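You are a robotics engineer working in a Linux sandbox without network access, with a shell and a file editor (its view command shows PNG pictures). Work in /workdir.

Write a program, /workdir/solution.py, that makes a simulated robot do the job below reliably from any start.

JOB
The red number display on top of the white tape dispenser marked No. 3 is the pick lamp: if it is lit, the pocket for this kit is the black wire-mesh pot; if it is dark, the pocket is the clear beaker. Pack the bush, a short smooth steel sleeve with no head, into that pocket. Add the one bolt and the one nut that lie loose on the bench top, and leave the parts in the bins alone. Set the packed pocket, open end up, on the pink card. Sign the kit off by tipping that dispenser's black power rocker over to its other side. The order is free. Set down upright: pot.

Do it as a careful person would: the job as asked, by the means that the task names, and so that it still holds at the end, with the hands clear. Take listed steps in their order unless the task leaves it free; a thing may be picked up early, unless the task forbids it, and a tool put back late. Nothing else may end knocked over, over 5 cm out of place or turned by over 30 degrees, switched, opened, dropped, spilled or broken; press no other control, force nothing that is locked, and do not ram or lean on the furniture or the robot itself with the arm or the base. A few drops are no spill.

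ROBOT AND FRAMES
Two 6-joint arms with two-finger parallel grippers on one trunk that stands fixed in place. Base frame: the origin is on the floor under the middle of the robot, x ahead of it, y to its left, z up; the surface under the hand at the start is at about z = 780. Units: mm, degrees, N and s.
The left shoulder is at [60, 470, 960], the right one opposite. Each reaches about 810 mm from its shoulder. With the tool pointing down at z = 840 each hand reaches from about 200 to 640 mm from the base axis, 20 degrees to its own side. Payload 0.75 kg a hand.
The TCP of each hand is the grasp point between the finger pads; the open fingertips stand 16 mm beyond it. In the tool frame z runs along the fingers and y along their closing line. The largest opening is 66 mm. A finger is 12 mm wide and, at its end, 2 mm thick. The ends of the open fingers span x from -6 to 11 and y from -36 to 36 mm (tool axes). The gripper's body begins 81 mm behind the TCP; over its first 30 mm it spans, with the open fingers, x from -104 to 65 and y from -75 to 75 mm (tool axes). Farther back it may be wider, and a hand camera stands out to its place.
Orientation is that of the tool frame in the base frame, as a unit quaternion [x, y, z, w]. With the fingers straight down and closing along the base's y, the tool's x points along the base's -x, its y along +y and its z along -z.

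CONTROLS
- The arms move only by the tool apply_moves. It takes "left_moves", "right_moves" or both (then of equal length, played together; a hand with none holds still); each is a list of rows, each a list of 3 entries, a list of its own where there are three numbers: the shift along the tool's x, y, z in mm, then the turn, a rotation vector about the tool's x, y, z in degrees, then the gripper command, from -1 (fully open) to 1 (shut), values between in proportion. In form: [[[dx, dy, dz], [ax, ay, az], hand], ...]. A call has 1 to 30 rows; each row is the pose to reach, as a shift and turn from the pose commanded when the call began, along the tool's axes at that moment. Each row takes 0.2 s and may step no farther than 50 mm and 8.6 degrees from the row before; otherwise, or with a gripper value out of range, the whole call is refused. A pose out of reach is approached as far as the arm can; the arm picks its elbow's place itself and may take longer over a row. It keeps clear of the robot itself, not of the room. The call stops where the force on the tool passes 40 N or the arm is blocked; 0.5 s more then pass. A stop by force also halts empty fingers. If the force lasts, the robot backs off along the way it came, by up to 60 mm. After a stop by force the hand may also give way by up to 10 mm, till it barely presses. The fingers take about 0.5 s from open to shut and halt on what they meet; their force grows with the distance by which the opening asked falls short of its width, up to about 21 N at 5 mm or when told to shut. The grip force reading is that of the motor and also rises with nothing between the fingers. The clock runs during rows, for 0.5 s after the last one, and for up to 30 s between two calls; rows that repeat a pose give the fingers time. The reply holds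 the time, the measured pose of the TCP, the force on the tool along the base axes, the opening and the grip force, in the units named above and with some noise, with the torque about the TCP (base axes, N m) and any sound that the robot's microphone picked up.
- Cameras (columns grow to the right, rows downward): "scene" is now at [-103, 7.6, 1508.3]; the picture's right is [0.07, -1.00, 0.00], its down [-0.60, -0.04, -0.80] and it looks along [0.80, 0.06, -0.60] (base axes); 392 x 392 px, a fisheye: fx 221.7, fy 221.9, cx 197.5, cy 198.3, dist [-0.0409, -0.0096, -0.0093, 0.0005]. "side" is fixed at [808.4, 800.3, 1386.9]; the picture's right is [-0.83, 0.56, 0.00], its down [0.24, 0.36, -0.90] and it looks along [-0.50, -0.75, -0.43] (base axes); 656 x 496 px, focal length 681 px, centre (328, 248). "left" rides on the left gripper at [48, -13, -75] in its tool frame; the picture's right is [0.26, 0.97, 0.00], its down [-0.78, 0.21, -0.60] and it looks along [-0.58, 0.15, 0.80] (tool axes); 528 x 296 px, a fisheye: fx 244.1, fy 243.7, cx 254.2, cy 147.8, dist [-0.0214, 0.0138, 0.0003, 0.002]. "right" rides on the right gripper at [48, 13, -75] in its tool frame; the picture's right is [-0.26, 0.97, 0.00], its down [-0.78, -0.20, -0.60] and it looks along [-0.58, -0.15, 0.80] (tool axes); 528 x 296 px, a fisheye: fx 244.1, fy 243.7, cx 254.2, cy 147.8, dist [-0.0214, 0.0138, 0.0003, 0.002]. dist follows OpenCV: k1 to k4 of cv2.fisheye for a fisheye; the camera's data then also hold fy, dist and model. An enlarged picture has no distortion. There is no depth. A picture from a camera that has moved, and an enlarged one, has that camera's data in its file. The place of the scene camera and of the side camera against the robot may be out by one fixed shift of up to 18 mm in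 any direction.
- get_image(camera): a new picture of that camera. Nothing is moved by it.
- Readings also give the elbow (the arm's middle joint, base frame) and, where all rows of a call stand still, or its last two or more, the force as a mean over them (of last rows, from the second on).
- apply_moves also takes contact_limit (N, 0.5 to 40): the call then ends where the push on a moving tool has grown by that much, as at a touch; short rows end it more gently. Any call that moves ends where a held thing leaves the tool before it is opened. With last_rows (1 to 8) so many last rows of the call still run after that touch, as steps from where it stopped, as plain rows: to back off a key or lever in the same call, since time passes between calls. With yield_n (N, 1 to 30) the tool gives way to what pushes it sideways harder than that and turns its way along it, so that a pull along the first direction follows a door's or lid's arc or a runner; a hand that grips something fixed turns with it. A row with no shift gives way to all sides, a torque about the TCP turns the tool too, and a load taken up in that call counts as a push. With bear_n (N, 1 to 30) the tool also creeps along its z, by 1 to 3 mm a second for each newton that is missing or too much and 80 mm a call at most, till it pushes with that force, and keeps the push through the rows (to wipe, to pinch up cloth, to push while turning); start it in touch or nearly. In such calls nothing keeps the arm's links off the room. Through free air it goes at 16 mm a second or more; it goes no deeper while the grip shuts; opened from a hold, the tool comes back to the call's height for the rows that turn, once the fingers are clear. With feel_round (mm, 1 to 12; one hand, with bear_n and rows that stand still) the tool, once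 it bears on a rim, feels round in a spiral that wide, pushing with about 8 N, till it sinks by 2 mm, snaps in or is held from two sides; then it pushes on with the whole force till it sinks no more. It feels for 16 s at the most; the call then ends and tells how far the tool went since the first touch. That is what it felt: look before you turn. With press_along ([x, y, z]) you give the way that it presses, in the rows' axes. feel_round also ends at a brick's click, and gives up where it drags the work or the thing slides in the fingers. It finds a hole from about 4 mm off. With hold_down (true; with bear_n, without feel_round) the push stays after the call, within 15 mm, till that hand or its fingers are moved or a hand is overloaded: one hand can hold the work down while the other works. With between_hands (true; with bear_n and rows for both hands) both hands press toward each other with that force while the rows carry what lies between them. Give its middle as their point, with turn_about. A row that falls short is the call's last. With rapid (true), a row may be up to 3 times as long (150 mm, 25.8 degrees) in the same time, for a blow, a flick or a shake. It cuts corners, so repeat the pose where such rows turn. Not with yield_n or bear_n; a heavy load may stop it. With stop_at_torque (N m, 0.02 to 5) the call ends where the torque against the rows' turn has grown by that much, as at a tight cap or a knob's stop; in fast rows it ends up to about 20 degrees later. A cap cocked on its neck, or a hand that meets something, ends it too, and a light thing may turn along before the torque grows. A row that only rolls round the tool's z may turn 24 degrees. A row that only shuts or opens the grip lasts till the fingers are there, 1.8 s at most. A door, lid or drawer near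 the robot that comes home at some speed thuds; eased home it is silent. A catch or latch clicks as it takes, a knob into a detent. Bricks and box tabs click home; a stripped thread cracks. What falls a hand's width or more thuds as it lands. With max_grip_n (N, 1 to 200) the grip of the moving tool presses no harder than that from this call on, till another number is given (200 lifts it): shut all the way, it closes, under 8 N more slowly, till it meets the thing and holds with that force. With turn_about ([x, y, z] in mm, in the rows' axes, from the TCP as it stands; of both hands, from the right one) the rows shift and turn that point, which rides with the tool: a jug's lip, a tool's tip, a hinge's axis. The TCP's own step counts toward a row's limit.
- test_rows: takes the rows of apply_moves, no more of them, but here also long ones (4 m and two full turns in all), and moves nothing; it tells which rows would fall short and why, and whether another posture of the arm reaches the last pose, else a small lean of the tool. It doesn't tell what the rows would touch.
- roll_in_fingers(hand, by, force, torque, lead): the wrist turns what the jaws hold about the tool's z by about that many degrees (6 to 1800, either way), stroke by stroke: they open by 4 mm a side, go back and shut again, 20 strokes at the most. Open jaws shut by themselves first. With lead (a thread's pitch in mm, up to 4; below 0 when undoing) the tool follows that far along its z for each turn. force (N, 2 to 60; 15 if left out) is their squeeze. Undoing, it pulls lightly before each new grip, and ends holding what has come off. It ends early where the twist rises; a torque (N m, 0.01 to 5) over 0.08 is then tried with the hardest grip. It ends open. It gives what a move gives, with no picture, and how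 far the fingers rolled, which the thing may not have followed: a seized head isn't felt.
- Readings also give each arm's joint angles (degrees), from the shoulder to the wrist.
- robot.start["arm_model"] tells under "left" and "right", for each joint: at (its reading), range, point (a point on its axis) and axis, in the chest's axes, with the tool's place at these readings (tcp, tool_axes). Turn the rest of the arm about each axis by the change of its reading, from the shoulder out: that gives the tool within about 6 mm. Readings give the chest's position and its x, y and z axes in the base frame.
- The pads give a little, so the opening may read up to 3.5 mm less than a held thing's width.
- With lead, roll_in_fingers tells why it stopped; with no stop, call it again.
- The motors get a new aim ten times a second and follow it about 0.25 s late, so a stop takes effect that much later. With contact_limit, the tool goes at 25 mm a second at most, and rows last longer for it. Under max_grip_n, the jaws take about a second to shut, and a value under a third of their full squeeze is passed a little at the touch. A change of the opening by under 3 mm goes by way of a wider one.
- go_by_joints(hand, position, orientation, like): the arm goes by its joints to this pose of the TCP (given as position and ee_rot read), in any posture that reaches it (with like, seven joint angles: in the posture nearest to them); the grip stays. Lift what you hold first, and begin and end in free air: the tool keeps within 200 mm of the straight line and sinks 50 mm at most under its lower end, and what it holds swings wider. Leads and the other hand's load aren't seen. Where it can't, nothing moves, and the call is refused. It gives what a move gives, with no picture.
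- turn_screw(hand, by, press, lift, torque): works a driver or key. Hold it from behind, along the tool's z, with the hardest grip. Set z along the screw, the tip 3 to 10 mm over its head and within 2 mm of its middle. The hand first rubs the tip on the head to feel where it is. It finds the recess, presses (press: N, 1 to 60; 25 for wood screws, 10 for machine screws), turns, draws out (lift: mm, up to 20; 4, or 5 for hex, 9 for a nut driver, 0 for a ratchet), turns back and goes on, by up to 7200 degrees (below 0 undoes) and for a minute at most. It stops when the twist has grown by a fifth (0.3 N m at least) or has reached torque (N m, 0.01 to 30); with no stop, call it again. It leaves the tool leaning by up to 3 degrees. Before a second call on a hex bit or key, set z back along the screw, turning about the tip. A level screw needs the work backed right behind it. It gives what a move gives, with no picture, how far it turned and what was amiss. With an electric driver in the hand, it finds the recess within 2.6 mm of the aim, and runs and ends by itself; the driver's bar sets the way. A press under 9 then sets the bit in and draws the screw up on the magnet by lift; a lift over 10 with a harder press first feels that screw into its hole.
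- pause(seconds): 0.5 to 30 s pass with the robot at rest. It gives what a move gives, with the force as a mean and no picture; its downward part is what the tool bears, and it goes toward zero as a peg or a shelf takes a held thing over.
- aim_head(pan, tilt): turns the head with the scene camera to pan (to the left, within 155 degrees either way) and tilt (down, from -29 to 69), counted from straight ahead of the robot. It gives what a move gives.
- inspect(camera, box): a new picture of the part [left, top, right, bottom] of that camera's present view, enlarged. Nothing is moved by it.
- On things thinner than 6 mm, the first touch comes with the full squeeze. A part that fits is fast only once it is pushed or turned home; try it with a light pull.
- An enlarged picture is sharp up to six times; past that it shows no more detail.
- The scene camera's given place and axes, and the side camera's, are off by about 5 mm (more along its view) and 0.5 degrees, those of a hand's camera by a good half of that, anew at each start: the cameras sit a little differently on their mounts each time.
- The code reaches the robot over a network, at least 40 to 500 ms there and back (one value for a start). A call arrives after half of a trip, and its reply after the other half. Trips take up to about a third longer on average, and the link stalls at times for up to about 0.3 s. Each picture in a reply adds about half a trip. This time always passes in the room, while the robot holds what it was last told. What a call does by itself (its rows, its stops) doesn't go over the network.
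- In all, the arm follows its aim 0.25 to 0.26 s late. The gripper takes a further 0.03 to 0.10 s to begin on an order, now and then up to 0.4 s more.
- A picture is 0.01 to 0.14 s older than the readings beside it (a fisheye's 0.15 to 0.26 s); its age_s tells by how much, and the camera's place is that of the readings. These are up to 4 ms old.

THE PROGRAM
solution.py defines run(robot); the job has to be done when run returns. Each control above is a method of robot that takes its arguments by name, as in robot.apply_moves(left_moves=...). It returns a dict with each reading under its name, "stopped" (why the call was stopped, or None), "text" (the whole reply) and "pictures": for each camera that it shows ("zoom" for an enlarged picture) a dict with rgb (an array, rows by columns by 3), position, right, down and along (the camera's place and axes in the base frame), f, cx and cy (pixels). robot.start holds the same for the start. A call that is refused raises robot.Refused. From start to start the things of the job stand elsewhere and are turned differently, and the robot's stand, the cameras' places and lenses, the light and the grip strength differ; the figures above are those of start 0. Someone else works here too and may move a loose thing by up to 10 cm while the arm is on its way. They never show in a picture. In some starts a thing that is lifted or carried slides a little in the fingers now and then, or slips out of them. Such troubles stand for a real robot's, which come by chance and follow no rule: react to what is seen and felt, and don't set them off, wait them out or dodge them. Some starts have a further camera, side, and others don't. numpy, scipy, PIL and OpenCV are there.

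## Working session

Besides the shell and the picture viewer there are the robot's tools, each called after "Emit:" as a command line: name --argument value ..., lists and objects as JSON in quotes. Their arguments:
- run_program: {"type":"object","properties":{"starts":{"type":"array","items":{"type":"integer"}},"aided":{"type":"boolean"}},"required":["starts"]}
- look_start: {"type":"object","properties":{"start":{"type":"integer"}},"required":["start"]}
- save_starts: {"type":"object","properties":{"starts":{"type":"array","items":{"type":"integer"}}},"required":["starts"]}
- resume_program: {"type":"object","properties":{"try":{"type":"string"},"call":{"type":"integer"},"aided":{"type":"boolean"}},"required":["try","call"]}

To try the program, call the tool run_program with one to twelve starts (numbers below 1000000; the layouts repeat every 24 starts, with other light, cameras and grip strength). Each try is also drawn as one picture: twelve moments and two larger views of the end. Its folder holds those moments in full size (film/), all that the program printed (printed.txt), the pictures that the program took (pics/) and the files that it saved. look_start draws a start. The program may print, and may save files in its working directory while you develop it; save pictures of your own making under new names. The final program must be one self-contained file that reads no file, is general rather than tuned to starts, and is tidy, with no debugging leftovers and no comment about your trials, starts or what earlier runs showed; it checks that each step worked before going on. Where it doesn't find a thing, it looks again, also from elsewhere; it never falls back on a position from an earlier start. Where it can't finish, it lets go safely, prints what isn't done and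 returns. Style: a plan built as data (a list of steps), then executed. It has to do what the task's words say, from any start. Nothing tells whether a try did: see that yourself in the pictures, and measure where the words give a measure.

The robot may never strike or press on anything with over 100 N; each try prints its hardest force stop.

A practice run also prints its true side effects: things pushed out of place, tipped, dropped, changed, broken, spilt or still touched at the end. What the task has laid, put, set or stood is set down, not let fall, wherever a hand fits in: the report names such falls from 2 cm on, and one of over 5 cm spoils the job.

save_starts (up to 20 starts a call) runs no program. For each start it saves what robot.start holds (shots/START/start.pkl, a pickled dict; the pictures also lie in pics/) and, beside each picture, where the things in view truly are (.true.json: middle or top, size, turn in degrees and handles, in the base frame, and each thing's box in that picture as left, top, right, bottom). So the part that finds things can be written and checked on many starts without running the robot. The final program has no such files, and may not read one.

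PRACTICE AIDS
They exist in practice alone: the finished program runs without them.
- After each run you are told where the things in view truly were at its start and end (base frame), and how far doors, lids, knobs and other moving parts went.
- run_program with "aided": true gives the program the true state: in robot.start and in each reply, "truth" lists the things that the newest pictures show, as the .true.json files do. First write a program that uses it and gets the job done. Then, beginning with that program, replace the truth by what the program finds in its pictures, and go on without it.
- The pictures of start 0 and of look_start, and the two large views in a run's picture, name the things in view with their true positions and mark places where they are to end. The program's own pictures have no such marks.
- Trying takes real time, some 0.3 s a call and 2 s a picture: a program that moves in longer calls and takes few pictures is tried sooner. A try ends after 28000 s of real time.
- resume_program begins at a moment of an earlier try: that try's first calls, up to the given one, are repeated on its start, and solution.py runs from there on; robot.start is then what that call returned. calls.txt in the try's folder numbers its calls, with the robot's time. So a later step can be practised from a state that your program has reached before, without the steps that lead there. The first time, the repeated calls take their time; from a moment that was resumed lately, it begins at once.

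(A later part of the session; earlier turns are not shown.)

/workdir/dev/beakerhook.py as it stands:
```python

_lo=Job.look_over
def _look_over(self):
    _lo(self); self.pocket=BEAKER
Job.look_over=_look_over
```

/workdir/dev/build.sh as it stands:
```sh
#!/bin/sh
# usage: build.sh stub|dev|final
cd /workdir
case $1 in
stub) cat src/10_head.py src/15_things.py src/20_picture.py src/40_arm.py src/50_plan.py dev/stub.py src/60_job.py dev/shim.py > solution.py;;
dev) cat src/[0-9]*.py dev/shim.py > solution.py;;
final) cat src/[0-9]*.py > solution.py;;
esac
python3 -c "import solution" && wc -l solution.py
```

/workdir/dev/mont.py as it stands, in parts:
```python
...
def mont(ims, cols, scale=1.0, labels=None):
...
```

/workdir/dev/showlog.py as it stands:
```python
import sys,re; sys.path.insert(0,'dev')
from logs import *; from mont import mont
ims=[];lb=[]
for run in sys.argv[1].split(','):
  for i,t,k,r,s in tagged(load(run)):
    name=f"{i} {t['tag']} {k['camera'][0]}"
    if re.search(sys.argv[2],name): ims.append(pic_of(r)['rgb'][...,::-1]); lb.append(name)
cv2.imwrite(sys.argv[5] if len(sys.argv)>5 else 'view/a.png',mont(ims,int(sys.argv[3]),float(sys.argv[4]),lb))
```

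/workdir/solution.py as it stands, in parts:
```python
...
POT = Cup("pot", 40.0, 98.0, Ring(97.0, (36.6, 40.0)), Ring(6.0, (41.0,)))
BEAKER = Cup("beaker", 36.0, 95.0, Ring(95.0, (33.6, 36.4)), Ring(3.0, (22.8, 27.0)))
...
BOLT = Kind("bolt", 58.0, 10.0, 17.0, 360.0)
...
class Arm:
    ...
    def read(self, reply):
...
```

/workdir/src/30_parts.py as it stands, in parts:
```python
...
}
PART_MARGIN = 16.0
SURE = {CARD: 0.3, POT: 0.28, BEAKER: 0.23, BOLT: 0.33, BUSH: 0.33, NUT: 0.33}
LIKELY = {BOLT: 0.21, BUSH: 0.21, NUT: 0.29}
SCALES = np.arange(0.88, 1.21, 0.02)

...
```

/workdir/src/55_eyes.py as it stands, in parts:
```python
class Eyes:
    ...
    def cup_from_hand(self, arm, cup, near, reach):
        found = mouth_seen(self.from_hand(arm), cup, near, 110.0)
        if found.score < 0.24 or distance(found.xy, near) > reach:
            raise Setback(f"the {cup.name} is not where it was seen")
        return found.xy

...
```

```bash
cd /workdir && python3 - <<'E'
def sub(f,a,b):
    s=open(f).read(); assert s.count(a)==1,(f,a,s.count(a)); open(f,'w').write(s.replace(a,b))
sub('src/30_parts.py','LIKELY = {BOLT:','LIKELY = {POT: 0.24, BEAKER: 0.18, BOLT:')
sub('src/30_parts.py','PART_MARGIN = 16.0\nSURE','PART_MARGIN = 16.0\n\n# The scores that a find needs: anywhere on the bench, and close to where the thing is expected.\nSURE')
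sub('src/55_eyes.py','found.score < 0.24 or','found.score < LIKELY[cup] or')
E
dev/build.sh dev; cat dev/beakerhook.py >> solution.py
```

```text
1467 solution.py
```

Emit:
run_program --starts '[77,75,78,79]' --aided true

```text
start 77: the program ran to its end; ended at 318 s after 165 calls; force stops 0; side effects: beaker was pushed out of place; picture: runs/026_start77/film.png
truly, at the start (base frame, mm): steel spacer middle [400.0, -127.0, 785.0], turned 145.0 degrees; pen pot middle [482.0, 14.0, 829.0], turned -139.0 degrees; bolt middle [310.0, -136.0, 789.0], turned 22.0 degrees; nut middle [429.0, -306.0, 784.0], turned -171.0 degrees; index card middle [351.0, 14.0, 781.0], turned 162.0 degrees; third dispenser power switch middle [698.0, 279.0, 939.0], turned to 7.0 degrees (shut -7.0, open 7.0)
truly, at the end (base frame, mm): steel spacer middle [362.0, 31.0, 791.0], turned -120.0 degrees; pen pot middle [482.0, 14.0, 829.0], turned -139.0 degrees; bolt middle [348.0, 26.0, 795.0], turned 63.0 degrees; nut middle [369.0, 15.0, 790.0], turned -180.0 degrees; index card middle [352.0, 16.0, 781.0], turned 162.0 degrees; third dispenser power switch middle [698.0, 279.0, 939.0], turned to -7.0 degrees (shut -7.0, open 7.0)
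truly, parts that move: third dispenser power switch turns from -7 (shut) to 7 (open) degrees: 7 at the start, -7 to 7 on the way, -7 at the end; pressure roller wheel turns from 0 (shut) to 360 (open) degrees: 1.3 at the start, 1.3 to 1.3 on the way, 1.3 at the end; third dispenser mode switch turns from -7 (shut) to 7 (open) degrees: -7 at the start, -7 to -7 on the way, -7 at the end; third dispenser reel hub turns from 0 (shut) to 360 (open) degrees: 0 at the start, 0 to 0 on the way, -0 at the end; third dispenser long length key slides from 0 (shut) to 2 (open) mm: -0 at the start, -0 to -0 on the way, -0 at the end; third dispenser short length key slides from 0 (shut) to 2 (open) mm: -0 at the start, -0 to -0 on the way, -0 at the end; third dispenser tab length key slides from 0 (shut) to 2 (open) mm: -0 at the start, -0 to -0 on the way, -0 at the end; third dispenser feed key slides from 0 (shut) to 2 (open) mm: -0 at the start, -0 to -0 on the way, -0 at the end
[264] the kit is packed and signed off

start 75: the program ran to its end; ended at 354 s after 188 calls; force stops 0; side effects: beaker was pushed out of place; picture: runs/026_start75/film.png
truly, at the start (base frame, mm): steel spacer middle [341.0, -287.0, 785.0], turned -40.0 degrees; pen pot middle [478.0, -71.0, 829.0], turned -95.0 degrees; bolt middle [384.0, -206.0, 789.0], turned 71.0 degrees; nut middle [454.0, -223.0, 784.0], turned 11.0 degrees; index card middle [413.0, 81.0, 781.0], turned -30.0 degrees; third dispenser power switch middle [648.0, 279.0, 939.0], turned to 7.0 degrees (shut -7.0, open 7.0)
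truly, at the end (base frame, mm): steel spacer middle [429.0, 75.0, 791.0], turned 69.0 degrees; pen pot middle [478.0, -71.0, 829.0], turned -95.0 degrees; bolt middle [411.0, 85.0, 801.0], turned 74.0 degrees; nut middle [416.0, 93.0, 790.0], turned 74.0 degrees; index card middle [413.0, 81.0, 781.0], turned -30.0 degrees; third dispenser power switch middle [648.0, 279.0, 939.0], turned to -7.0 degrees (shut -7.0, open 7.0)
truly, parts that move: third dispenser power switch turns from -7 (shut) to 7 (open) degrees: 7 at the start, -7 to 7 on the way, -7 at the end; pressure roller wheel turns from 0 (shut) to 360 (open) degrees: 1.3 at the start, 1.3 to 1.3 on the way, 1.3 at the end; third dispenser mode switch turns from -7 (shut) to 7 (open) degrees: -7 at the start, -7 to -7 on the way, -7 at the end; third dispenser reel hub turns from 0 (shut) to 360 (open) degrees: 0 at the start, 0 to 0 on the way, -0 at the end; third dispenser long length key slides from 0 (shut) to 2 (open) mm: -0 at the start, -0 to -0 on the way, -0 at the end; third dispenser short length key slides from 0 (shut) to 2 (open) mm: -0 at the start, -0 to -0 on the way, -0 at the end; third dispenser tab length key slides from 0 (shut) to 2 (open) mm: -0 at the start, -0 to -0 on the way, -0 at the end; third dispenser feed key slides from 0 (shut) to 2 (open) mm: -0 at the start, -0 to -0 on the way, -0 at the end
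[296] the kit is packed and signed off

start 78: the program ran to its end; ended at 370 s after 211 calls; force stops 0; side effects: beaker was pushed out of place; picture: runs/026_start78/film.png
truly, at the start (base frame, mm): steel spacer middle [367.0, -144.0, 785.0], turned 110.0 degrees; pen pot middle [480.0, 60.0, 829.0], turned 39.0 degrees; bolt middle [310.0, -57.0, 789.0], turned -178.0 degrees; nut middle [380.0, -53.0, 784.0], turned -149.0 degrees; index card middle [321.0, 249.0, 781.0], turned 37.0 degrees; third dispenser power switch middle [648.0, 279.0, 939.0], turned to 7.0 degrees (shut -7.0, open 7.0); third dispenser short length key middle [648.0, 216.0, 936.0], slid to -0.0 (shut 0.0, open 2.0); third dispenser tab length key middle [648.0, 235.0, 936.0], slid to -0.0 (shut 0.0, open 2.0); third dispenser long length key middle [648.0, 197.0, 936.0], slid to -0.0 (shut 0.0, open 2.0); third dispenser feed key middle [648.0, 254.0, 936.0], slid to -0.0 (shut 0.0, open 2.0); third dispenser mode switch middle [648.0, 142.0, 939.0], turned to -7.0 degrees (shut -7.0, open 7.0)
truly, at the end (base frame, mm): steel spacer middle [316.0, 263.0, 791.0], turned 56.0 degrees; pen pot middle [480.0, 60.0, 829.0], turned 39.0 degrees; bolt middle [339.0, 250.0, 794.0], turned -86.0 degrees; nut middle [323.0, 249.0, 790.0], turned -124.0 degrees; index card middle [321.0, 249.0, 781.0], turned 37.0 degrees; third dispenser power switch middle [648.0, 279.0, 939.0], turned to -7.0 degrees (shut -7.0, open 7.0); lab beaker middle [332.0, 252.0, 830.0], turned -40.0 degrees
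truly, parts that move: third dispenser power switch turns from -7 (shut) to 7 (open) degrees: 7 at the start, -7 to 7 on the way, -7 at the end; third dispenser short length key slides from 0 (shut) to 2 (open) mm: -0 at the start, -0 to -0 on the way, -0 at the end; third dispenser tab length key slides from 0 (shut) to 2 (open) mm: -0 at the start, -0 to -0 on the way, -0 at the end; third dispenser long length key slides from 0 (shut) to 2 (open) mm: -0 at the start, -0 to -0 on the way, -0 at the end; third dispenser feed key slides from 0 (shut) to 2 (open) mm: -0 at the start, -0 to -0 on the way, -0 at the end; third dispenser mode switch turns from -7 (shut) to 7 (open) degrees: -7 at the start, -7 to -7 on the way, -7 at the end; pressure roller wheel turns from 0 (shut) to 360 (open) degrees: 1.3 at the start, 1.3 to 1.3 on the way, 1.3 at the end; third dispenser reel hub turns from 0 (shut) to 360 (open) degrees: 0 at the start, 0 to 0 on the way, -0 at the end
[217] setback: the beaker does not stand where it was set down
[326] the kit is packed and signed off

start 79: the program ran to its end; ended at 437 s after 211 calls; force stops 0; side effects: beaker was pushed out of place; picture: runs/026_start79/film.png
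truly, at the start (base frame, mm): steel spacer middle [422.0, -230.0, 785.0], turned -122.0 degrees; pen pot middle [467.0, -12.0, 829.0], turned -41.0 degrees; bolt middle [286.0, 86.0, 789.0], turned 40.0 degrees; nut middle [322.0, -277.0, 784.0], turned -93.0 degrees; index card middle [361.0, 175.0, 781.0], turned 0.0 degrees; third dispenser power switch middle [648.0, 279.0, 939.0], turned to 7.0 degrees (shut -7.0, open 7.0); third dispenser mode switch middle [648.0, 142.0, 939.0], turned to -7.0 degrees (shut -7.0, open 7.0); third dispenser long length key middle [648.0, 197.0, 936.0], slid to -0.0 (shut 0.0, open 2.0); third dispenser short length key middle [648.0, 216.0, 936.0], slid to -0.0 (shut 0.0, open 2.0); third dispenser tab length key middle [648.0, 235.0, 936.0], slid to -0.0 (shut 0.0, open 2.0); third dispenser feed key middle [648.0, 254.0, 936.0], slid to -0.0 (shut 0.0, open 2.0); lab beaker middle [443.0, -313.0, 827.0], turned -90.0 degrees
truly, at the end (base frame, mm): steel spacer middle [357.0, 175.0, 791.0], turned -104.0 degrees; pen pot middle [467.0, -12.0, 829.0], turned -41.0 degrees; bolt middle [374.0, 167.0, 800.0], turned 105.0 degrees; nut middle [377.0, 161.0, 790.0], turned -59.0 degrees; index card middle [361.0, 175.0, 781.0], turned 0.0 degrees; third dispenser power switch middle [648.0, 279.0, 939.0], turned to -7.0 degrees (shut -7.0, open 7.0)
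truly, parts that move: third dispenser power switch turns from -7 (shut) to 7 (open) degrees: 7 at the start, -7 to 7 on the way, -7 at the end; third dispenser mode switch turns from -7 (shut) to 7 (open) degrees: -7 at the start, -7 to -7 on the way, -7 at the end; third dispenser long length key slides from 0 (shut) to 2 (open) mm: -0 at the start, -0 to -0 on the way, -0 at the end; third dispenser short length key slides from 0 (shut) to 2 (open) mm: -0 at the start, -0 to -0 on the way, -0 at the end; third dispenser tab length key slides from 0 (shut) to 2 (open) mm: -0 at the start, -0 to -0 on the way, -0 at the end; third dispenser feed key slides from 0 (shut) to 2 (open) mm: -0 at the start, -0 to -0 on the way, -0 at the end; pressure roller wheel turns from 0 (shut) to 360 (open) degrees: 1.3 at the start, 1.3 to 1.3 on the way, 1.3 at the end; third dispenser reel hub turns from 0 (shut) to 360 (open) degrees: 0 at the start, 0 to 0 on the way, -0 at the end
[219] setback: the beaker does not stand where it was set down
[326] the kit is packed and signed off
```

```bash
cd /workdir && grep -E 'way_to_card|stands_near|setback|carry the|survey' runs/026_start78/trace.txt runs/026_start79/trace.txt | cut -c1-250; python3 dev/showlog.py 026_start77,026_start75,026_start78,026_start79 'stands_near' 4 0.8; dev/build.sh final && python3 dev/lint.py | head -3 | cut -c1-200; grep -c -E 'shim|_look_over' solution.py
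```

```text
runs/026_start78/trace.txt:   [26] survey [234.0, 635.0, [655.0, 279.0], True, {'card': [[322.0, 248.0], 36.0, 1.0], 'pot': [[485.0, 57.0], 0.0, 0.4], 'beaker': [[444.0, -204.0], 0.0, 0.41], 'nut': [[382.3, -58.7], 4.32, 0.58], 'bush': [[367.8, -150.
runs/026_start78/trace.txt:[185] right hand: carry the beaker
runs/026_start78/trace.txt:[216] setback: the beaker does not stand where it was set down
runs/026_start78/trace.txt:   [227] survey [234.0, 634.0, [654.0, 278.0], True, {'card': [[322.0, 248.0], 36.0, 1.0], 'pot': [[484.0, 57.0], 0.0, 0.4]}]
runs/026_start78/trace.txt:   [244] survey [234.0, 635.0, [655.0, 278.0], True, {'card': [[322.0, 248.0], 36.0, 0.99], 'pot': [[485.0, 58.0], 0.0, 0.39], 'beaker': [[321.0, 17.0], 0.0, 0.27]}]
runs/026_start78/trace.txt:[245] left hand: carry the beaker
runs/026_start78/trace.txt:   [273] way_to_card [-0.0, -0.0]
runs/026_start78/trace.txt:   [282] stands_near [[336.0, 251.0], [[322.0, 250.0], 36.0, 0.86]]
runs/026_start78/trace.txt:   [324] survey [234.0, 634.0, [654.0, 278.0], False, {'card': [[320.0, 248.0], 36.0, 0.85], 'pot': [[485.0, 57.0], 0.0, 0.4], 'beaker': [[335.0, 251.0], 0.0, 0.38]}]
runs/026_start79/trace.txt:   [26] survey [230.0, 624.0, [644.0, 280.0], True, {'card': [[358.0, 180.0], 0.0, 1.04], 'pot': [[465.0, -8.0], 0.0, 0.36], 'beaker': [[435.0, -310.0], 0.0, 0.28], 'nut': [[317.0, -274.0], -23.78, 0.64], 'bolt': [[283.0, 9
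runs/026_start79/trace.txt:[187] right hand: carry the beaker
runs/026_start79/trace.txt:[218] setback: the beaker does not stand where it was set down
runs/026_start79/trace.txt:   [229] survey [230.0, 624.0, [644.0, 280.0], True, {'card': [[358.0, 178.0], 0.0, 1.05], 'pot': [[465.0, -8.0], 0.0, 0.35]}]
runs/026_start79/trace.txt:   [246] survey [228.0, 625.0, [645.0, 281.0], True, {'card': [[358.0, 180.0], 0.0, 1.05], 'pot': [[465.0, -8.0], 0.0, 0.37], 'beaker': [[319.0, 24.0], 0.0, 0.24]}]
runs/026_start79/trace.txt:[247] left hand: carry the beaker
runs/026_start79/trace.txt:   [275] way_to_card [-0.0, -0.0]
runs/026_start79/trace.txt:   [284] stands_near [[371.0, 171.0], [[358.0, 180.0], 0.0, 0.94]]
runs/026_start79/trace.txt:   [324] survey [230.0, 624.0, [644.0, 280.0], False, {'card': [[358.0, 180.0], 0.0, 0.93], 'pot': [[465.0, -8.0], 0.0, 0.36], 'beaker': [[371.0, 170.0], 0.0, 0.34]}]
1425 solution.py
long [] trail []
[(75, 'FAINT = 8.0         # grey levels per pixel at which an edge counts half'), (262, '# Each part as convex solids: its body, the faces that shine, and its hole.'), (275, '# The scores that a find
0
```

View /workdir/view/a.png

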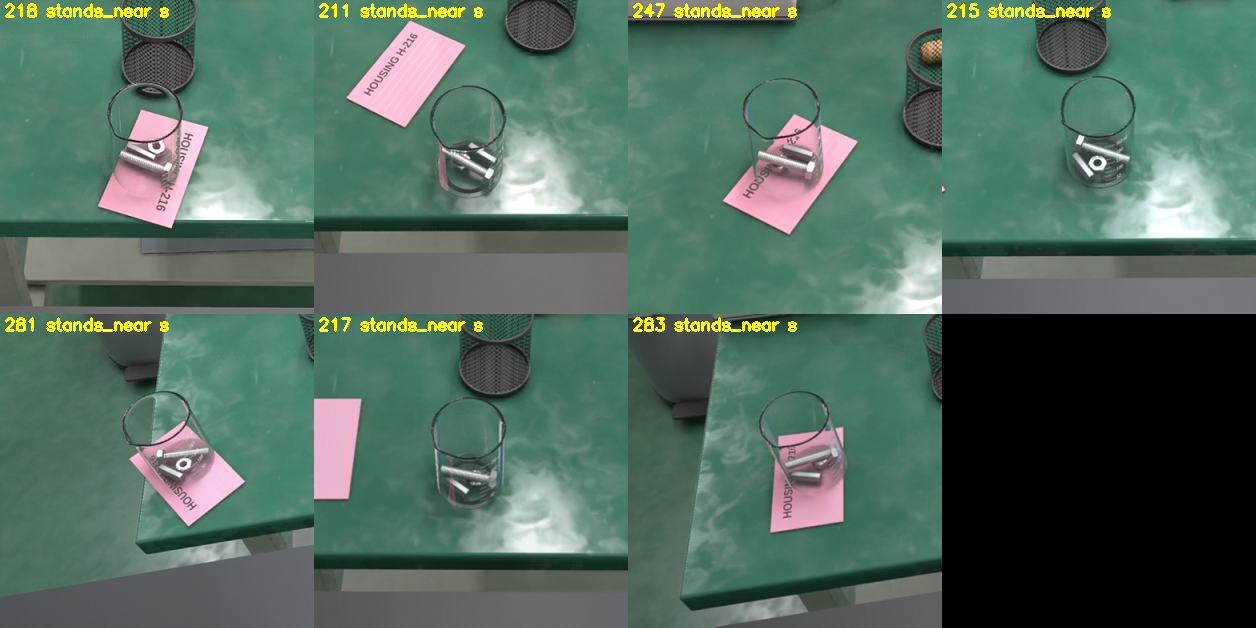

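Emit:
run_program --starts '[80,81,82,83,84]'

```text
start 80: the program ran to its end; ended at 514 s after 244 calls; force stops 0; side effects: none; picture: runs/027_start80/film.png
truly, at the start (base frame, mm): steel spacer middle [372.0, -213.0, 785.0], turned 90.0 degrees; pen pot middle [461.0, 11.0, 829.0], turned 84.0 degrees; bolt middle [351.0, -21.0, 789.0], turned -118.0 degrees; nut middle [543.0, -120.0, 784.0], turned 37.0 degrees; index card middle [362.0, 167.0, 781.0], turned 76.0 degrees; third dispenser power switch middle [698.0, 229.0, 939.0], turned to 7.0 degrees (shut -7.0, open 7.0); lab beaker middle [456.0, -328.0, 827.0], turned -90.0 degrees
truly, at the end (base frame, mm): steel spacer middle [375.0, 175.0, 791.0], turned 67.0 degrees; pen pot middle [365.0, 166.0, 831.0], turned 90.0 degrees; bolt middle [350.0, 172.0, 795.0], turned -122.0 degrees; nut middle [365.0, 178.0, 794.0], turned 59.0 degrees; index card middle [362.0, 167.0, 781.0], turned 76.0 degrees; third dispenser power switch middle [698.0, 229.0, 939.0], turned to -7.0 degrees (shut -7.0, open 7.0); lab beaker middle [456.0, -328.0, 827.0], turned -90.0 degrees
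truly, parts that move: third dispenser power switch turns from -7 (shut) to 7 (open) degrees: 7 at the start, -7 to 7 on the way, -7 at the end; third dispenser mode switch turns from -7 (shut) to 7 (open) degrees: -7 at the start, -7 to -7 on the way, -7 at the end; third dispenser long length key slides from 0 (shut) to 2 (open) mm: -0 at the start, -0 to -0 on the way, -0 at the end; third dispenser short length key slides from 0 (shut) to 2 (open) mm: -0 at the start, -0 to -0 on the way, -0 at the end; third dispenser reel hub turns from 0 (shut) to 360 (open) degrees: 0 at the start, 0 to 0 on the way, 0 at the end; third dispenser tab length key slides from 0 (shut) to 2 (open) mm: -0 at the start, -0 to -0 on the way, -0 at the end; pressure roller wheel turns from 0 (shut) to 360 (open) degrees: 1.3 at the start, 1.3 to 1.3 on the way, 1.3 at the end; third dispenser feed key slides from 0 (shut) to 2 (open) mm: -0 at the start, -0 to -0 on the way, -0 at the end
right hand: calibrate the camera
left hand: calibrate the camera
right hand: carry the pot
right hand: take the bush
right hand: pack the bush
right hand: check the bush
right hand: take the bolt
right hand: pack the bolt
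right hand: check the bolt
right hand: take the nut
right hand: pack the nut
right hand: check the nut
setback: the nut does not show in the pot
left hand: carry the pot
setback: the fingers do not go over the pot's rim
left hand: carry the pot
left hand: tip the rocker
the kit is packed and signed off

start 81: the program ran to its end; ended at 301 s after 167 calls; force stops 0; side effects: none; picture: runs/027_start81/film.png
truly, at the start (base frame, mm): steel spacer middle [445.0, -339.0, 785.0], turned -54.0 degrees; pen pot middle [459.0, -156.0, 829.0], turned -67.0 degrees; bolt middle [340.0, -134.0, 789.0], turned -50.0 degrees; nut middle [356.0, -340.0, 784.0], turned -1.0 degrees; index card middle [452.0, 26.0, 781.0], turned 124.0 degrees; third dispenser power switch middle [698.0, 279.0, 939.0], turned to 7.0 degrees (shut -7.0, open 7.0)
truly, at the end (base frame, mm): steel spacer middle [423.0, 22.0, 791.0], turned 12.0 degrees; pen pot middle [431.0, 20.0, 831.0], turned -49.0 degrees; bolt middle [445.0, 43.0, 814.0], turned 14.0 degrees; nut middle [413.0, 2.0, 790.0], turned -152.0 degrees; index card middle [439.0, 23.0, 781.0], turned 129.0 degrees; third dispenser power switch middle [698.0, 279.0, 939.0], turned to -7.0 degrees (shut -7.0, open 7.0); lab beaker middle [493.0, -439.0, 827.0], turned -90.0 degrees
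truly, parts that move: third dispenser power switch turns from -7 (shut) to 7 (open) degrees: 7 at the start, -7 to 7 on the way, -7 at the end; pressure roller wheel turns from 0 (shut) to 360 (open) degrees: 1.3 at the start, 1.3 to 1.3 on the way, 1.3 at the end; third dispenser mode switch turns from -7 (shut) to 7 (open) degrees: -7 at the start, -7 to -7 on the way, -7 at the end; third dispenser reel hub turns from 0 (shut) to 360 (open) degrees: 0 at the start, 0 to 0 on the way, 0 at the end; third dispenser long length key slides from 0 (shut) to 2 (open) mm: -0 at the start, -0 to -0 on the way, -0 at the end; third dispenser short length key slides from 0 (shut) to 2 (open) mm: -0 at the start, -0 to -0 on the way, -0 at the end; third dispenser tab length key slides from 0 (shut) to 2 (open) mm: -0 at the start, -0 to -0 on the way, -0 at the end; third dispenser feed key slides from 0 (shut) to 2 (open) mm: -0 at the start, -0 to -0 on the way, -0 at the end
right hand: calibrate the camera
left hand: calibrate the camera
right hand: take the nut
right hand: pack the nut
right hand: check the nut
right hand: take the bush
right hand: pack the bush
right hand: check the bush
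right hand: take the bolt
right hand: pack the bolt
right hand: check the bolt
right hand: carry the pot
left hand: tip the rocker
the kit is packed and signed off

start 82: the program ran to its end; ended at 299 s after 180 calls; force stops 0; side effects: none; picture: runs/027_start82/film.png
truly, at the start (base frame, mm): steel spacer middle [340.0, -217.0, 785.0], turned 159.0 degrees; pen pot middle [305.0, -40.0, 829.0], turned 92.0 degrees; bolt middle [409.0, 80.0, 789.0], turned 72.0 degrees; nut middle [494.0, -171.0, 784.0], turned 135.0 degrees; index card middle [302.0, 141.0, 781.0], turned 37.0 degrees; third dispenser power switch middle [648.0, 229.0, 939.0], turned to 7.0 degrees (shut -7.0, open 7.0); lab beaker middle [443.0, -272.0, 827.0], turned -90.0 degrees
truly, at the end (base frame, mm): steel spacer middle [283.0, 133.0, 791.0], turned -64.0 degrees; pen pot middle [302.0, 138.0, 831.0], turned 113.0 degrees; bolt middle [299.0, 139.0, 795.0], turned 96.0 degrees; nut middle [310.0, 157.0, 790.0], turned 167.0 degrees; index card middle [302.0, 141.0, 781.0], turned 37.0 degrees; third dispenser power switch middle [648.0, 229.0, 939.0], turned to -7.0 degrees (shut -7.0, open 7.0); lab beaker middle [443.0, -272.0, 827.0], turned -90.0 degrees
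truly, parts that move: third dispenser power switch turns from -7 (shut) to 7 (open) degrees: 7 at the start, -7 to 7 on the way, -7 at the end; pressure roller wheel turns from 0 (shut) to 360 (open) degrees: 1.3 at the start, 1.3 to 1.3 on the way, 1.3 at the end; third dispenser mode switch turns from -7 (shut) to 7 (open) degrees: -7 at the start, -7 to -7 on the way, -7 at the end; third dispenser reel hub turns from 0 (shut) to 360 (open) degrees: 0 at the start, 0 to 0 on the way, 0 at the end; third dispenser long length key slides from 0 (shut) to 2 (open) mm: -0 at the start, -0 to -0 on the way, -0 at the end; third dispenser short length key slides from 0 (shut) to 2 (open) mm: -0 at the start, -0 to -0 on the way, -0 at the end; third dispenser tab length key slides from 0 (shut) to 2 (open) mm: -0 at the start, -0 to -0 on the way, -0 at the end; third dispenser feed key slides from 0 (shut) to 2 (open) mm: -0 at the start, -0 to -0 on the way, -0 at the end
right hand: calibrate the camera
left hand: calibrate the camera
right hand: take the nut
right hand: pack the nut
right hand: check the nut
right hand: take the bush
right hand: pack the bush
right hand: check the bush
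right hand: take the bolt
right hand: pack the bolt
right hand: check the bolt
left hand: carry the pot
left hand: tip the rocker
the kit is packed and signed off

start 83: the program ran to its end; ended at 344 s after 178 calls; force stops 0; side effects: none; picture: runs/027_start83/film.png
truly, at the start (base frame, mm): steel spacer middle [353.0, -275.0, 785.0], turned -38.0 degrees; pen pot middle [450.0, -69.0, 829.0], turned -67.0 degrees; bolt middle [413.0, -224.0, 789.0], turned 99.0 degrees; nut middle [520.0, -206.0, 784.0], turned 133.0 degrees; index card middle [402.0, 104.0, 781.0], turned 130.0 degrees; third dispenser power switch middle [698.0, 229.0, 939.0], turned to 7.0 degrees (shut -7.0, open 7.0)
truly, at the end (base frame, mm): steel spacer middle [401.0, 115.0, 792.0], turned -159.0 degrees; pen pot middle [405.0, 104.0, 831.0], turned -61.0 degrees; bolt middle [398.0, 104.0, 794.0], turned 17.0 degrees; nut middle [388.0, 125.0, 790.0], turned 104.0 degrees; index card middle [402.0, 104.0, 781.0], turned 130.0 degrees; third dispenser power switch middle [698.0, 229.0, 939.0], turned to -7.0 degrees (shut -7.0, open 7.0); lab beaker middle [493.0, -375.0, 827.0], turned -90.0 degrees
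truly, parts that move: third dispenser power switch turns from -7 (shut) to 7 (open) degrees: 7 at the start, -7 to 7 on the way, -7 at the end; pressure roller wheel turns from 0 (shut) to 360 (open) degrees: 1.3 at the start, 1.3 to 1.3 on the way, 1.3 at the end; third dispenser mode switch turns from -7 (shut) to 7 (open) degrees: -7 at the start, -7 to -7 on the way, -7 at the end; third dispenser reel hub turns from 0 (shut) to 360 (open) degrees: 0 at the start, 0 to 0 on the way, -0 at the end; third dispenser roller knob turns from -70 (shut) to 70 (open) degrees: 70 at the start, 70 to 70 on the way, 70 at the end; third dispenser long length key slides from 0 (shut) to 2 (open) mm: -0 at the start, -0 to -0 on the way, -0 at the end; third dispenser short length key slides from 0 (shut) to 2 (open) mm: -0 at the start, -0 to -0 on the way, -0 at the end; third dispenser tab length key slides from 0 (shut) to 2 (open) mm: -0 at the start, -0 to -0 on the way, -0 at the end
right hand: calibrate the camera
left hand: calibrate the camera
right hand: take the nut
right hand: pack the nut
right hand: check the nut
right hand: take the bolt
right hand: pack the bolt
right hand: check the bolt
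right hand: take the bush
right hand: pack the bush
right hand: check the bush
left hand: carry the pot
left hand: tip the rocker
the kit is packed and signed off

start 84: the program ran to its end; ended at 312 s after 179 calls; force stops 0; side effects: none; picture: runs/027_start84/film.png
truly, at the start (base frame, mm): steel spacer middle [391.0, -229.0, 785.0], turned -125.0 degrees; pen pot middle [448.0, -94.0, 829.0], turned -23.0 degrees; bolt middle [329.0, -115.0, 789.0], turned 48.0 degrees; nut middle [323.0, -279.0, 784.0], turned -8.0 degrees; index card middle [285.0, 71.0, 781.0], turned 72.0 degrees; third dispenser power switch middle [648.0, 179.0, 939.0], turned to 7.0 degrees (shut -7.0, open 7.0)
truly, at the end (base frame, mm): steel spacer middle [296.0, 88.0, 791.0], turned -110.0 degrees; pen pot middle [284.0, 74.0, 831.0], turned -4.0 degrees; bolt middle [283.0, 78.0, 795.0], turned 71.0 degrees; nut middle [304.0, 68.0, 790.0], turned 15.0 degrees; index card middle [285.0, 70.0, 781.0], turned 72.0 degrees; third dispenser power switch middle [648.0, 179.0, 939.0], turned to -7.0 degrees (shut -7.0, open 7.0); lab beaker middle [485.0, -378.0, 827.0], turned -90.0 degrees
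truly, parts that move: third dispenser power switch turns from -7 (shut) to 7 (open) degrees: 7 at the start, -7 to 7 on the way, -7 at the end; third dispenser mode switch turns from -7 (shut) to 7 (open) degrees: -7 at the start, -7 to -7 on the way, -7 at the end; pressure roller wheel turns from 0 (shut) to 360 (open) degrees: 1.3 at the start, 1.3 to 1.3 on the way, 1.3 at the end; third dispenser long length key slides from 0 (shut) to 2 (open) mm: -0 at the start, -0 to -0 on the way, -0 at the end; third dispenser reel hub turns from 0 (shut) to 360 (open) degrees: 0 at the start, 0 to 0 on the way, -0 at the end; third dispenser short length key slides from 0 (shut) to 2 (open) mm: -0 at the start, -0 to -0 on the way, -0 at the end; third dispenser tab length key slides from 0 (shut) to 2 (open) mm: -0 at the start, -0 to -0 on the way, -0 at the end; third dispenser feed key slides from 0 (shut) to 2 (open) mm: -0 at the start, -0 to -0 on the way, -0 at the end
right hand: calibrate the camera
left hand: calibrate the camera
right hand: take the bolt
right hand: pack the bolt
right hand: check the bolt
right hand: take the nut
right hand: pack the nut
right hand: check the nut
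right hand: take the bush
right hand: pack the bush
right hand: check the bush
right hand: carry the pot
left hand: tip the rocker
the kit is packed and signed off
```

View /workdir/runs/027_start81/film.png

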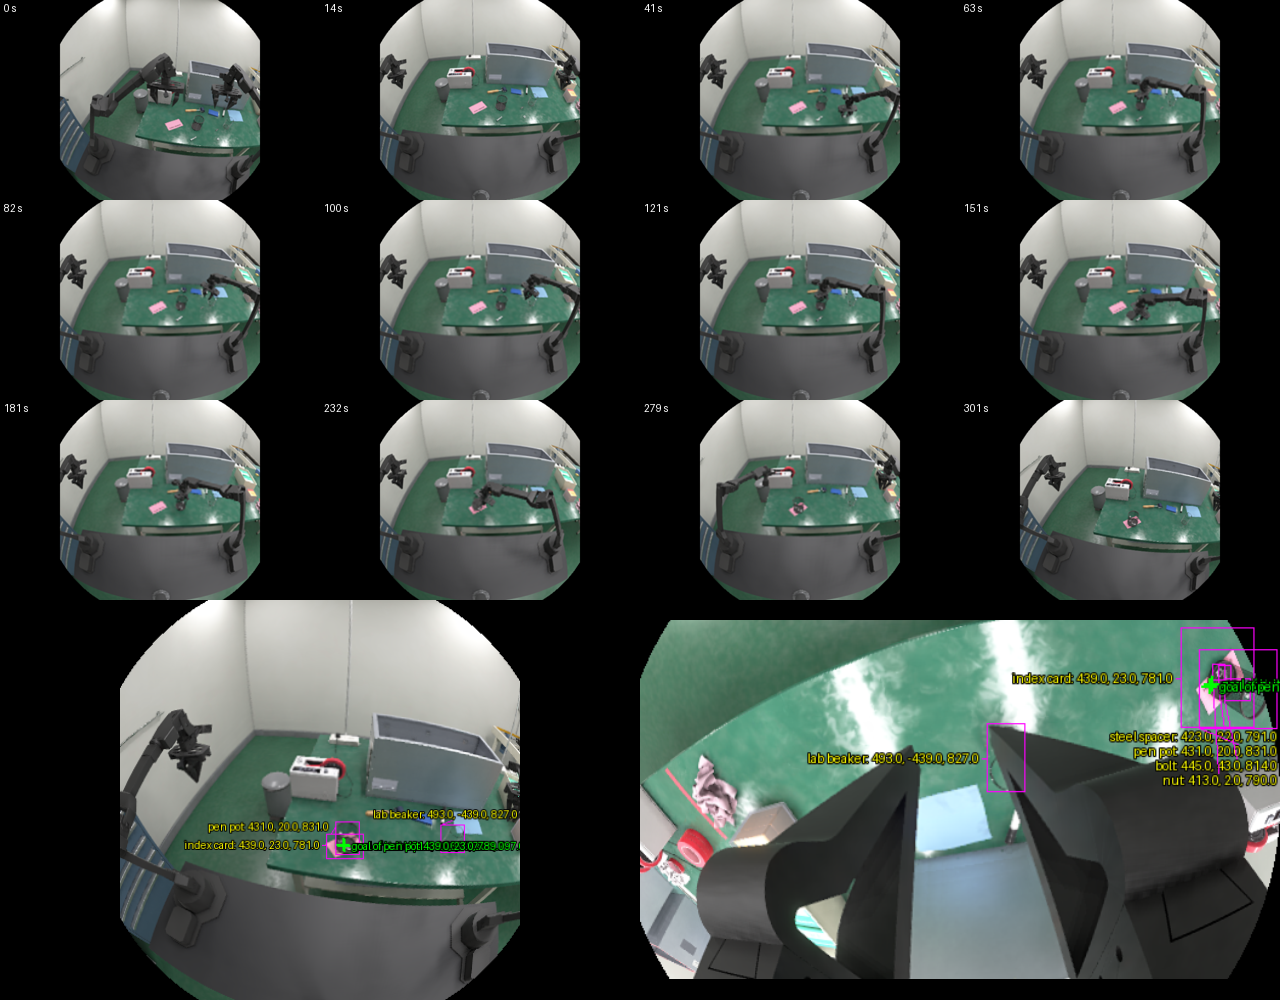

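```bash
cd /workdir; head -5 runs/027_start81/calls.txt | cut -c1-220; sed -n '95,128p' runs/027_start81/calls.txt | cut -c1-200; ls runs/027_start81/pics | grep png | tr '\n' ' '; echo; ls runs/027_start80/pics | grep png | tr '\n' ' '
```

```text
1 4.3 s apply_moves
2 7.6 s apply_moves
3 9.2 s apply_moves
4 9.3 s inspect
5 10.7 s apply_moves
95 166.2 s apply_moves
96 171.7 s apply_moves
97 171.8 s get_image
98 174.0 s apply_moves
99 174.2 s get_image
100 176.1 s apply_moves
101 177.8 s apply_moves
102 179.5 s apply_moves
103 181.1 s apply_moves
104 183.4 s apply_moves
105 184.9 s apply_moves
106 186.7 s apply_moves
107 188.6 s apply_moves
108 190.0 s apply_moves
109 195.5 s apply_moves
110 195.7 s get_image
111 196.1 s inspect
112 197.7 s apply_moves
113 204.4 s apply_moves
114 207.4 s apply_moves
115 207.6 s get_image
116 209.7 s apply_moves
117 209.8 s get_image
118 212.0 s apply_moves
119 213.9 s apply_moves
120 215.8 s apply_moves
121 217.2 s apply_moves
122 219.5 s apply_moves
123 222.0 s apply_moves
124 224.3 s apply_moves
125 226.6 s apply_moves
126 228.8 s apply_moves
127 231.1 s apply_moves
128 232.4 s apply_moves
000_left.png 000_right.png 000_scene.png 000_side.png 005_zoom.png 008_zoom.png 011_scene.png 012_zoom.png 013_zoom.png 014_zoom.png 015_zoom.png 016_zoom.png 017_zoom.png 018_zoom.png 022_zoom.png 025_zoom.png 032_zoom.png 040_right.png 043_right.png 056_right.png 057_zoom.png 061_zoom.png 063_zoom.png 071_zoom.png 079_right.png 082_right.png 097_right.png 098_zoom.png 103_zoom.png 105_zoom.png 112_zoom.png 120_right.png 122_right.png 135_right.png 136_zoom.png 141_right.png 143_right.png 157_zoom.png 169_zoom.png 175_zoom.png 177_zoom.png 179_zoom.png 184_zoom.png 192_scene.png 193_zoom.png 194_zoom.png 195_zoom.png 196_zoom.png 197_zoom.png 198_zoom.png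 199_zoom.png 
000_left.png 000_right.png 000_scene.png 000_side.png 005_zoom.png 009_zoom.png 011_scene.png 012_zoom.png 013_zoom.png 014_zoom.png 015_zoom.png 016_zoom.png 017_zoom.png 018_zoom.png 024_right.png 026_right.png 051_zoom.png 055_zoom.png 057_zoom.png 065_zoom.png 073_right.png 075_right.png 090_right.png 091_zoom.png 095_zoom.png 097_zoom.png 104_zoom.png 111_right.png 115_right.png 128_right.png 129_zoom.png 132_zoom.png 135_zoom.png 141_zoom.png 150_zoom.png 158_zoom.png 167_zoom.png 174_right.png 177_right.png 190_right.png 191_zoom.png 194_scene.png 195_zoom.png 196_zoom.png 197_zoom.png 198_zoom.png 199_zoom.png 200_zoom.png 201_zoom.png 205_left.png 207_left.png 215_scene.png 216_zoom.png 217_zoom.png 218_zoom.png 219_zoom.png 220_zoom.png 221_zoom.png 222_zoom.png 226_left.png 228_left.png 243_zoom.png 251_zoom.png 256_zoom.png 258_zoom.png 260_zoom.png 264_zoom.png 266_zoom.png 276_scene.png 277_zoom.png 278_zoom.png 279_zoom.png 280_zoom.png 281_zoom.png 282_zoom.png 283_zoom.png 
```

```bash
cd /workdir && python3 - <<'E'
import sys; sys.path.insert(0,'dev')
import cv2; from mont import mont
L=[('81','136_zoom'),('81','143_right'),('81','157_zoom'),('81','169_zoom'),('80','191_zoom'),('80','205_left'),('80','207_left'),('80','226_left'),('80','228_left'),('80','243_zoom'),('80','251_zoom'),('80','167_zoom')]
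cv2.imwrite('view/a.png',mont([cv2.imread(f'runs/027_start{s}/pics/{n}.png') for s,n in L],4,0.7,[f'{s} {n}' for s,n in L]))
E
awk '{print $1,$2,$4}' runs/027_start80/calls.txt | sed -n '168,200p' | tr '\n' ';'
```

```text
168 337.2 inspect;169 337.8 inspect;170 349.1 apply_moves;171 356.0 apply_moves;172 356.4 get_image;173 359.2 apply_moves;174 359.6 get_image;175 362.3 apply_moves;176 364.2 apply_moves;177 366.3 apply_moves;178 368.5 apply_moves;179 375.0 apply_moves;180 376.7 aim_head;181 377.1 get_image;182 377.8 inspect;183 378.6 inspect;184 379.3 inspect;185 379.9 inspect;186 380.6 inspect;187 381.2 inspect;188 381.8 inspect;189 396.9 apply_moves;190 403.7 apply_moves;191 404.1 get_image;192 406.8 apply_moves;193 407.2 get_image;194 409.8 apply_moves;195 411.7 apply_moves;196 414.0 apply_moves;197 415.8 apply_moves;198 418.3 apply_moves;199 420.0 apply_moves;200 423.6 apply_moves;
```

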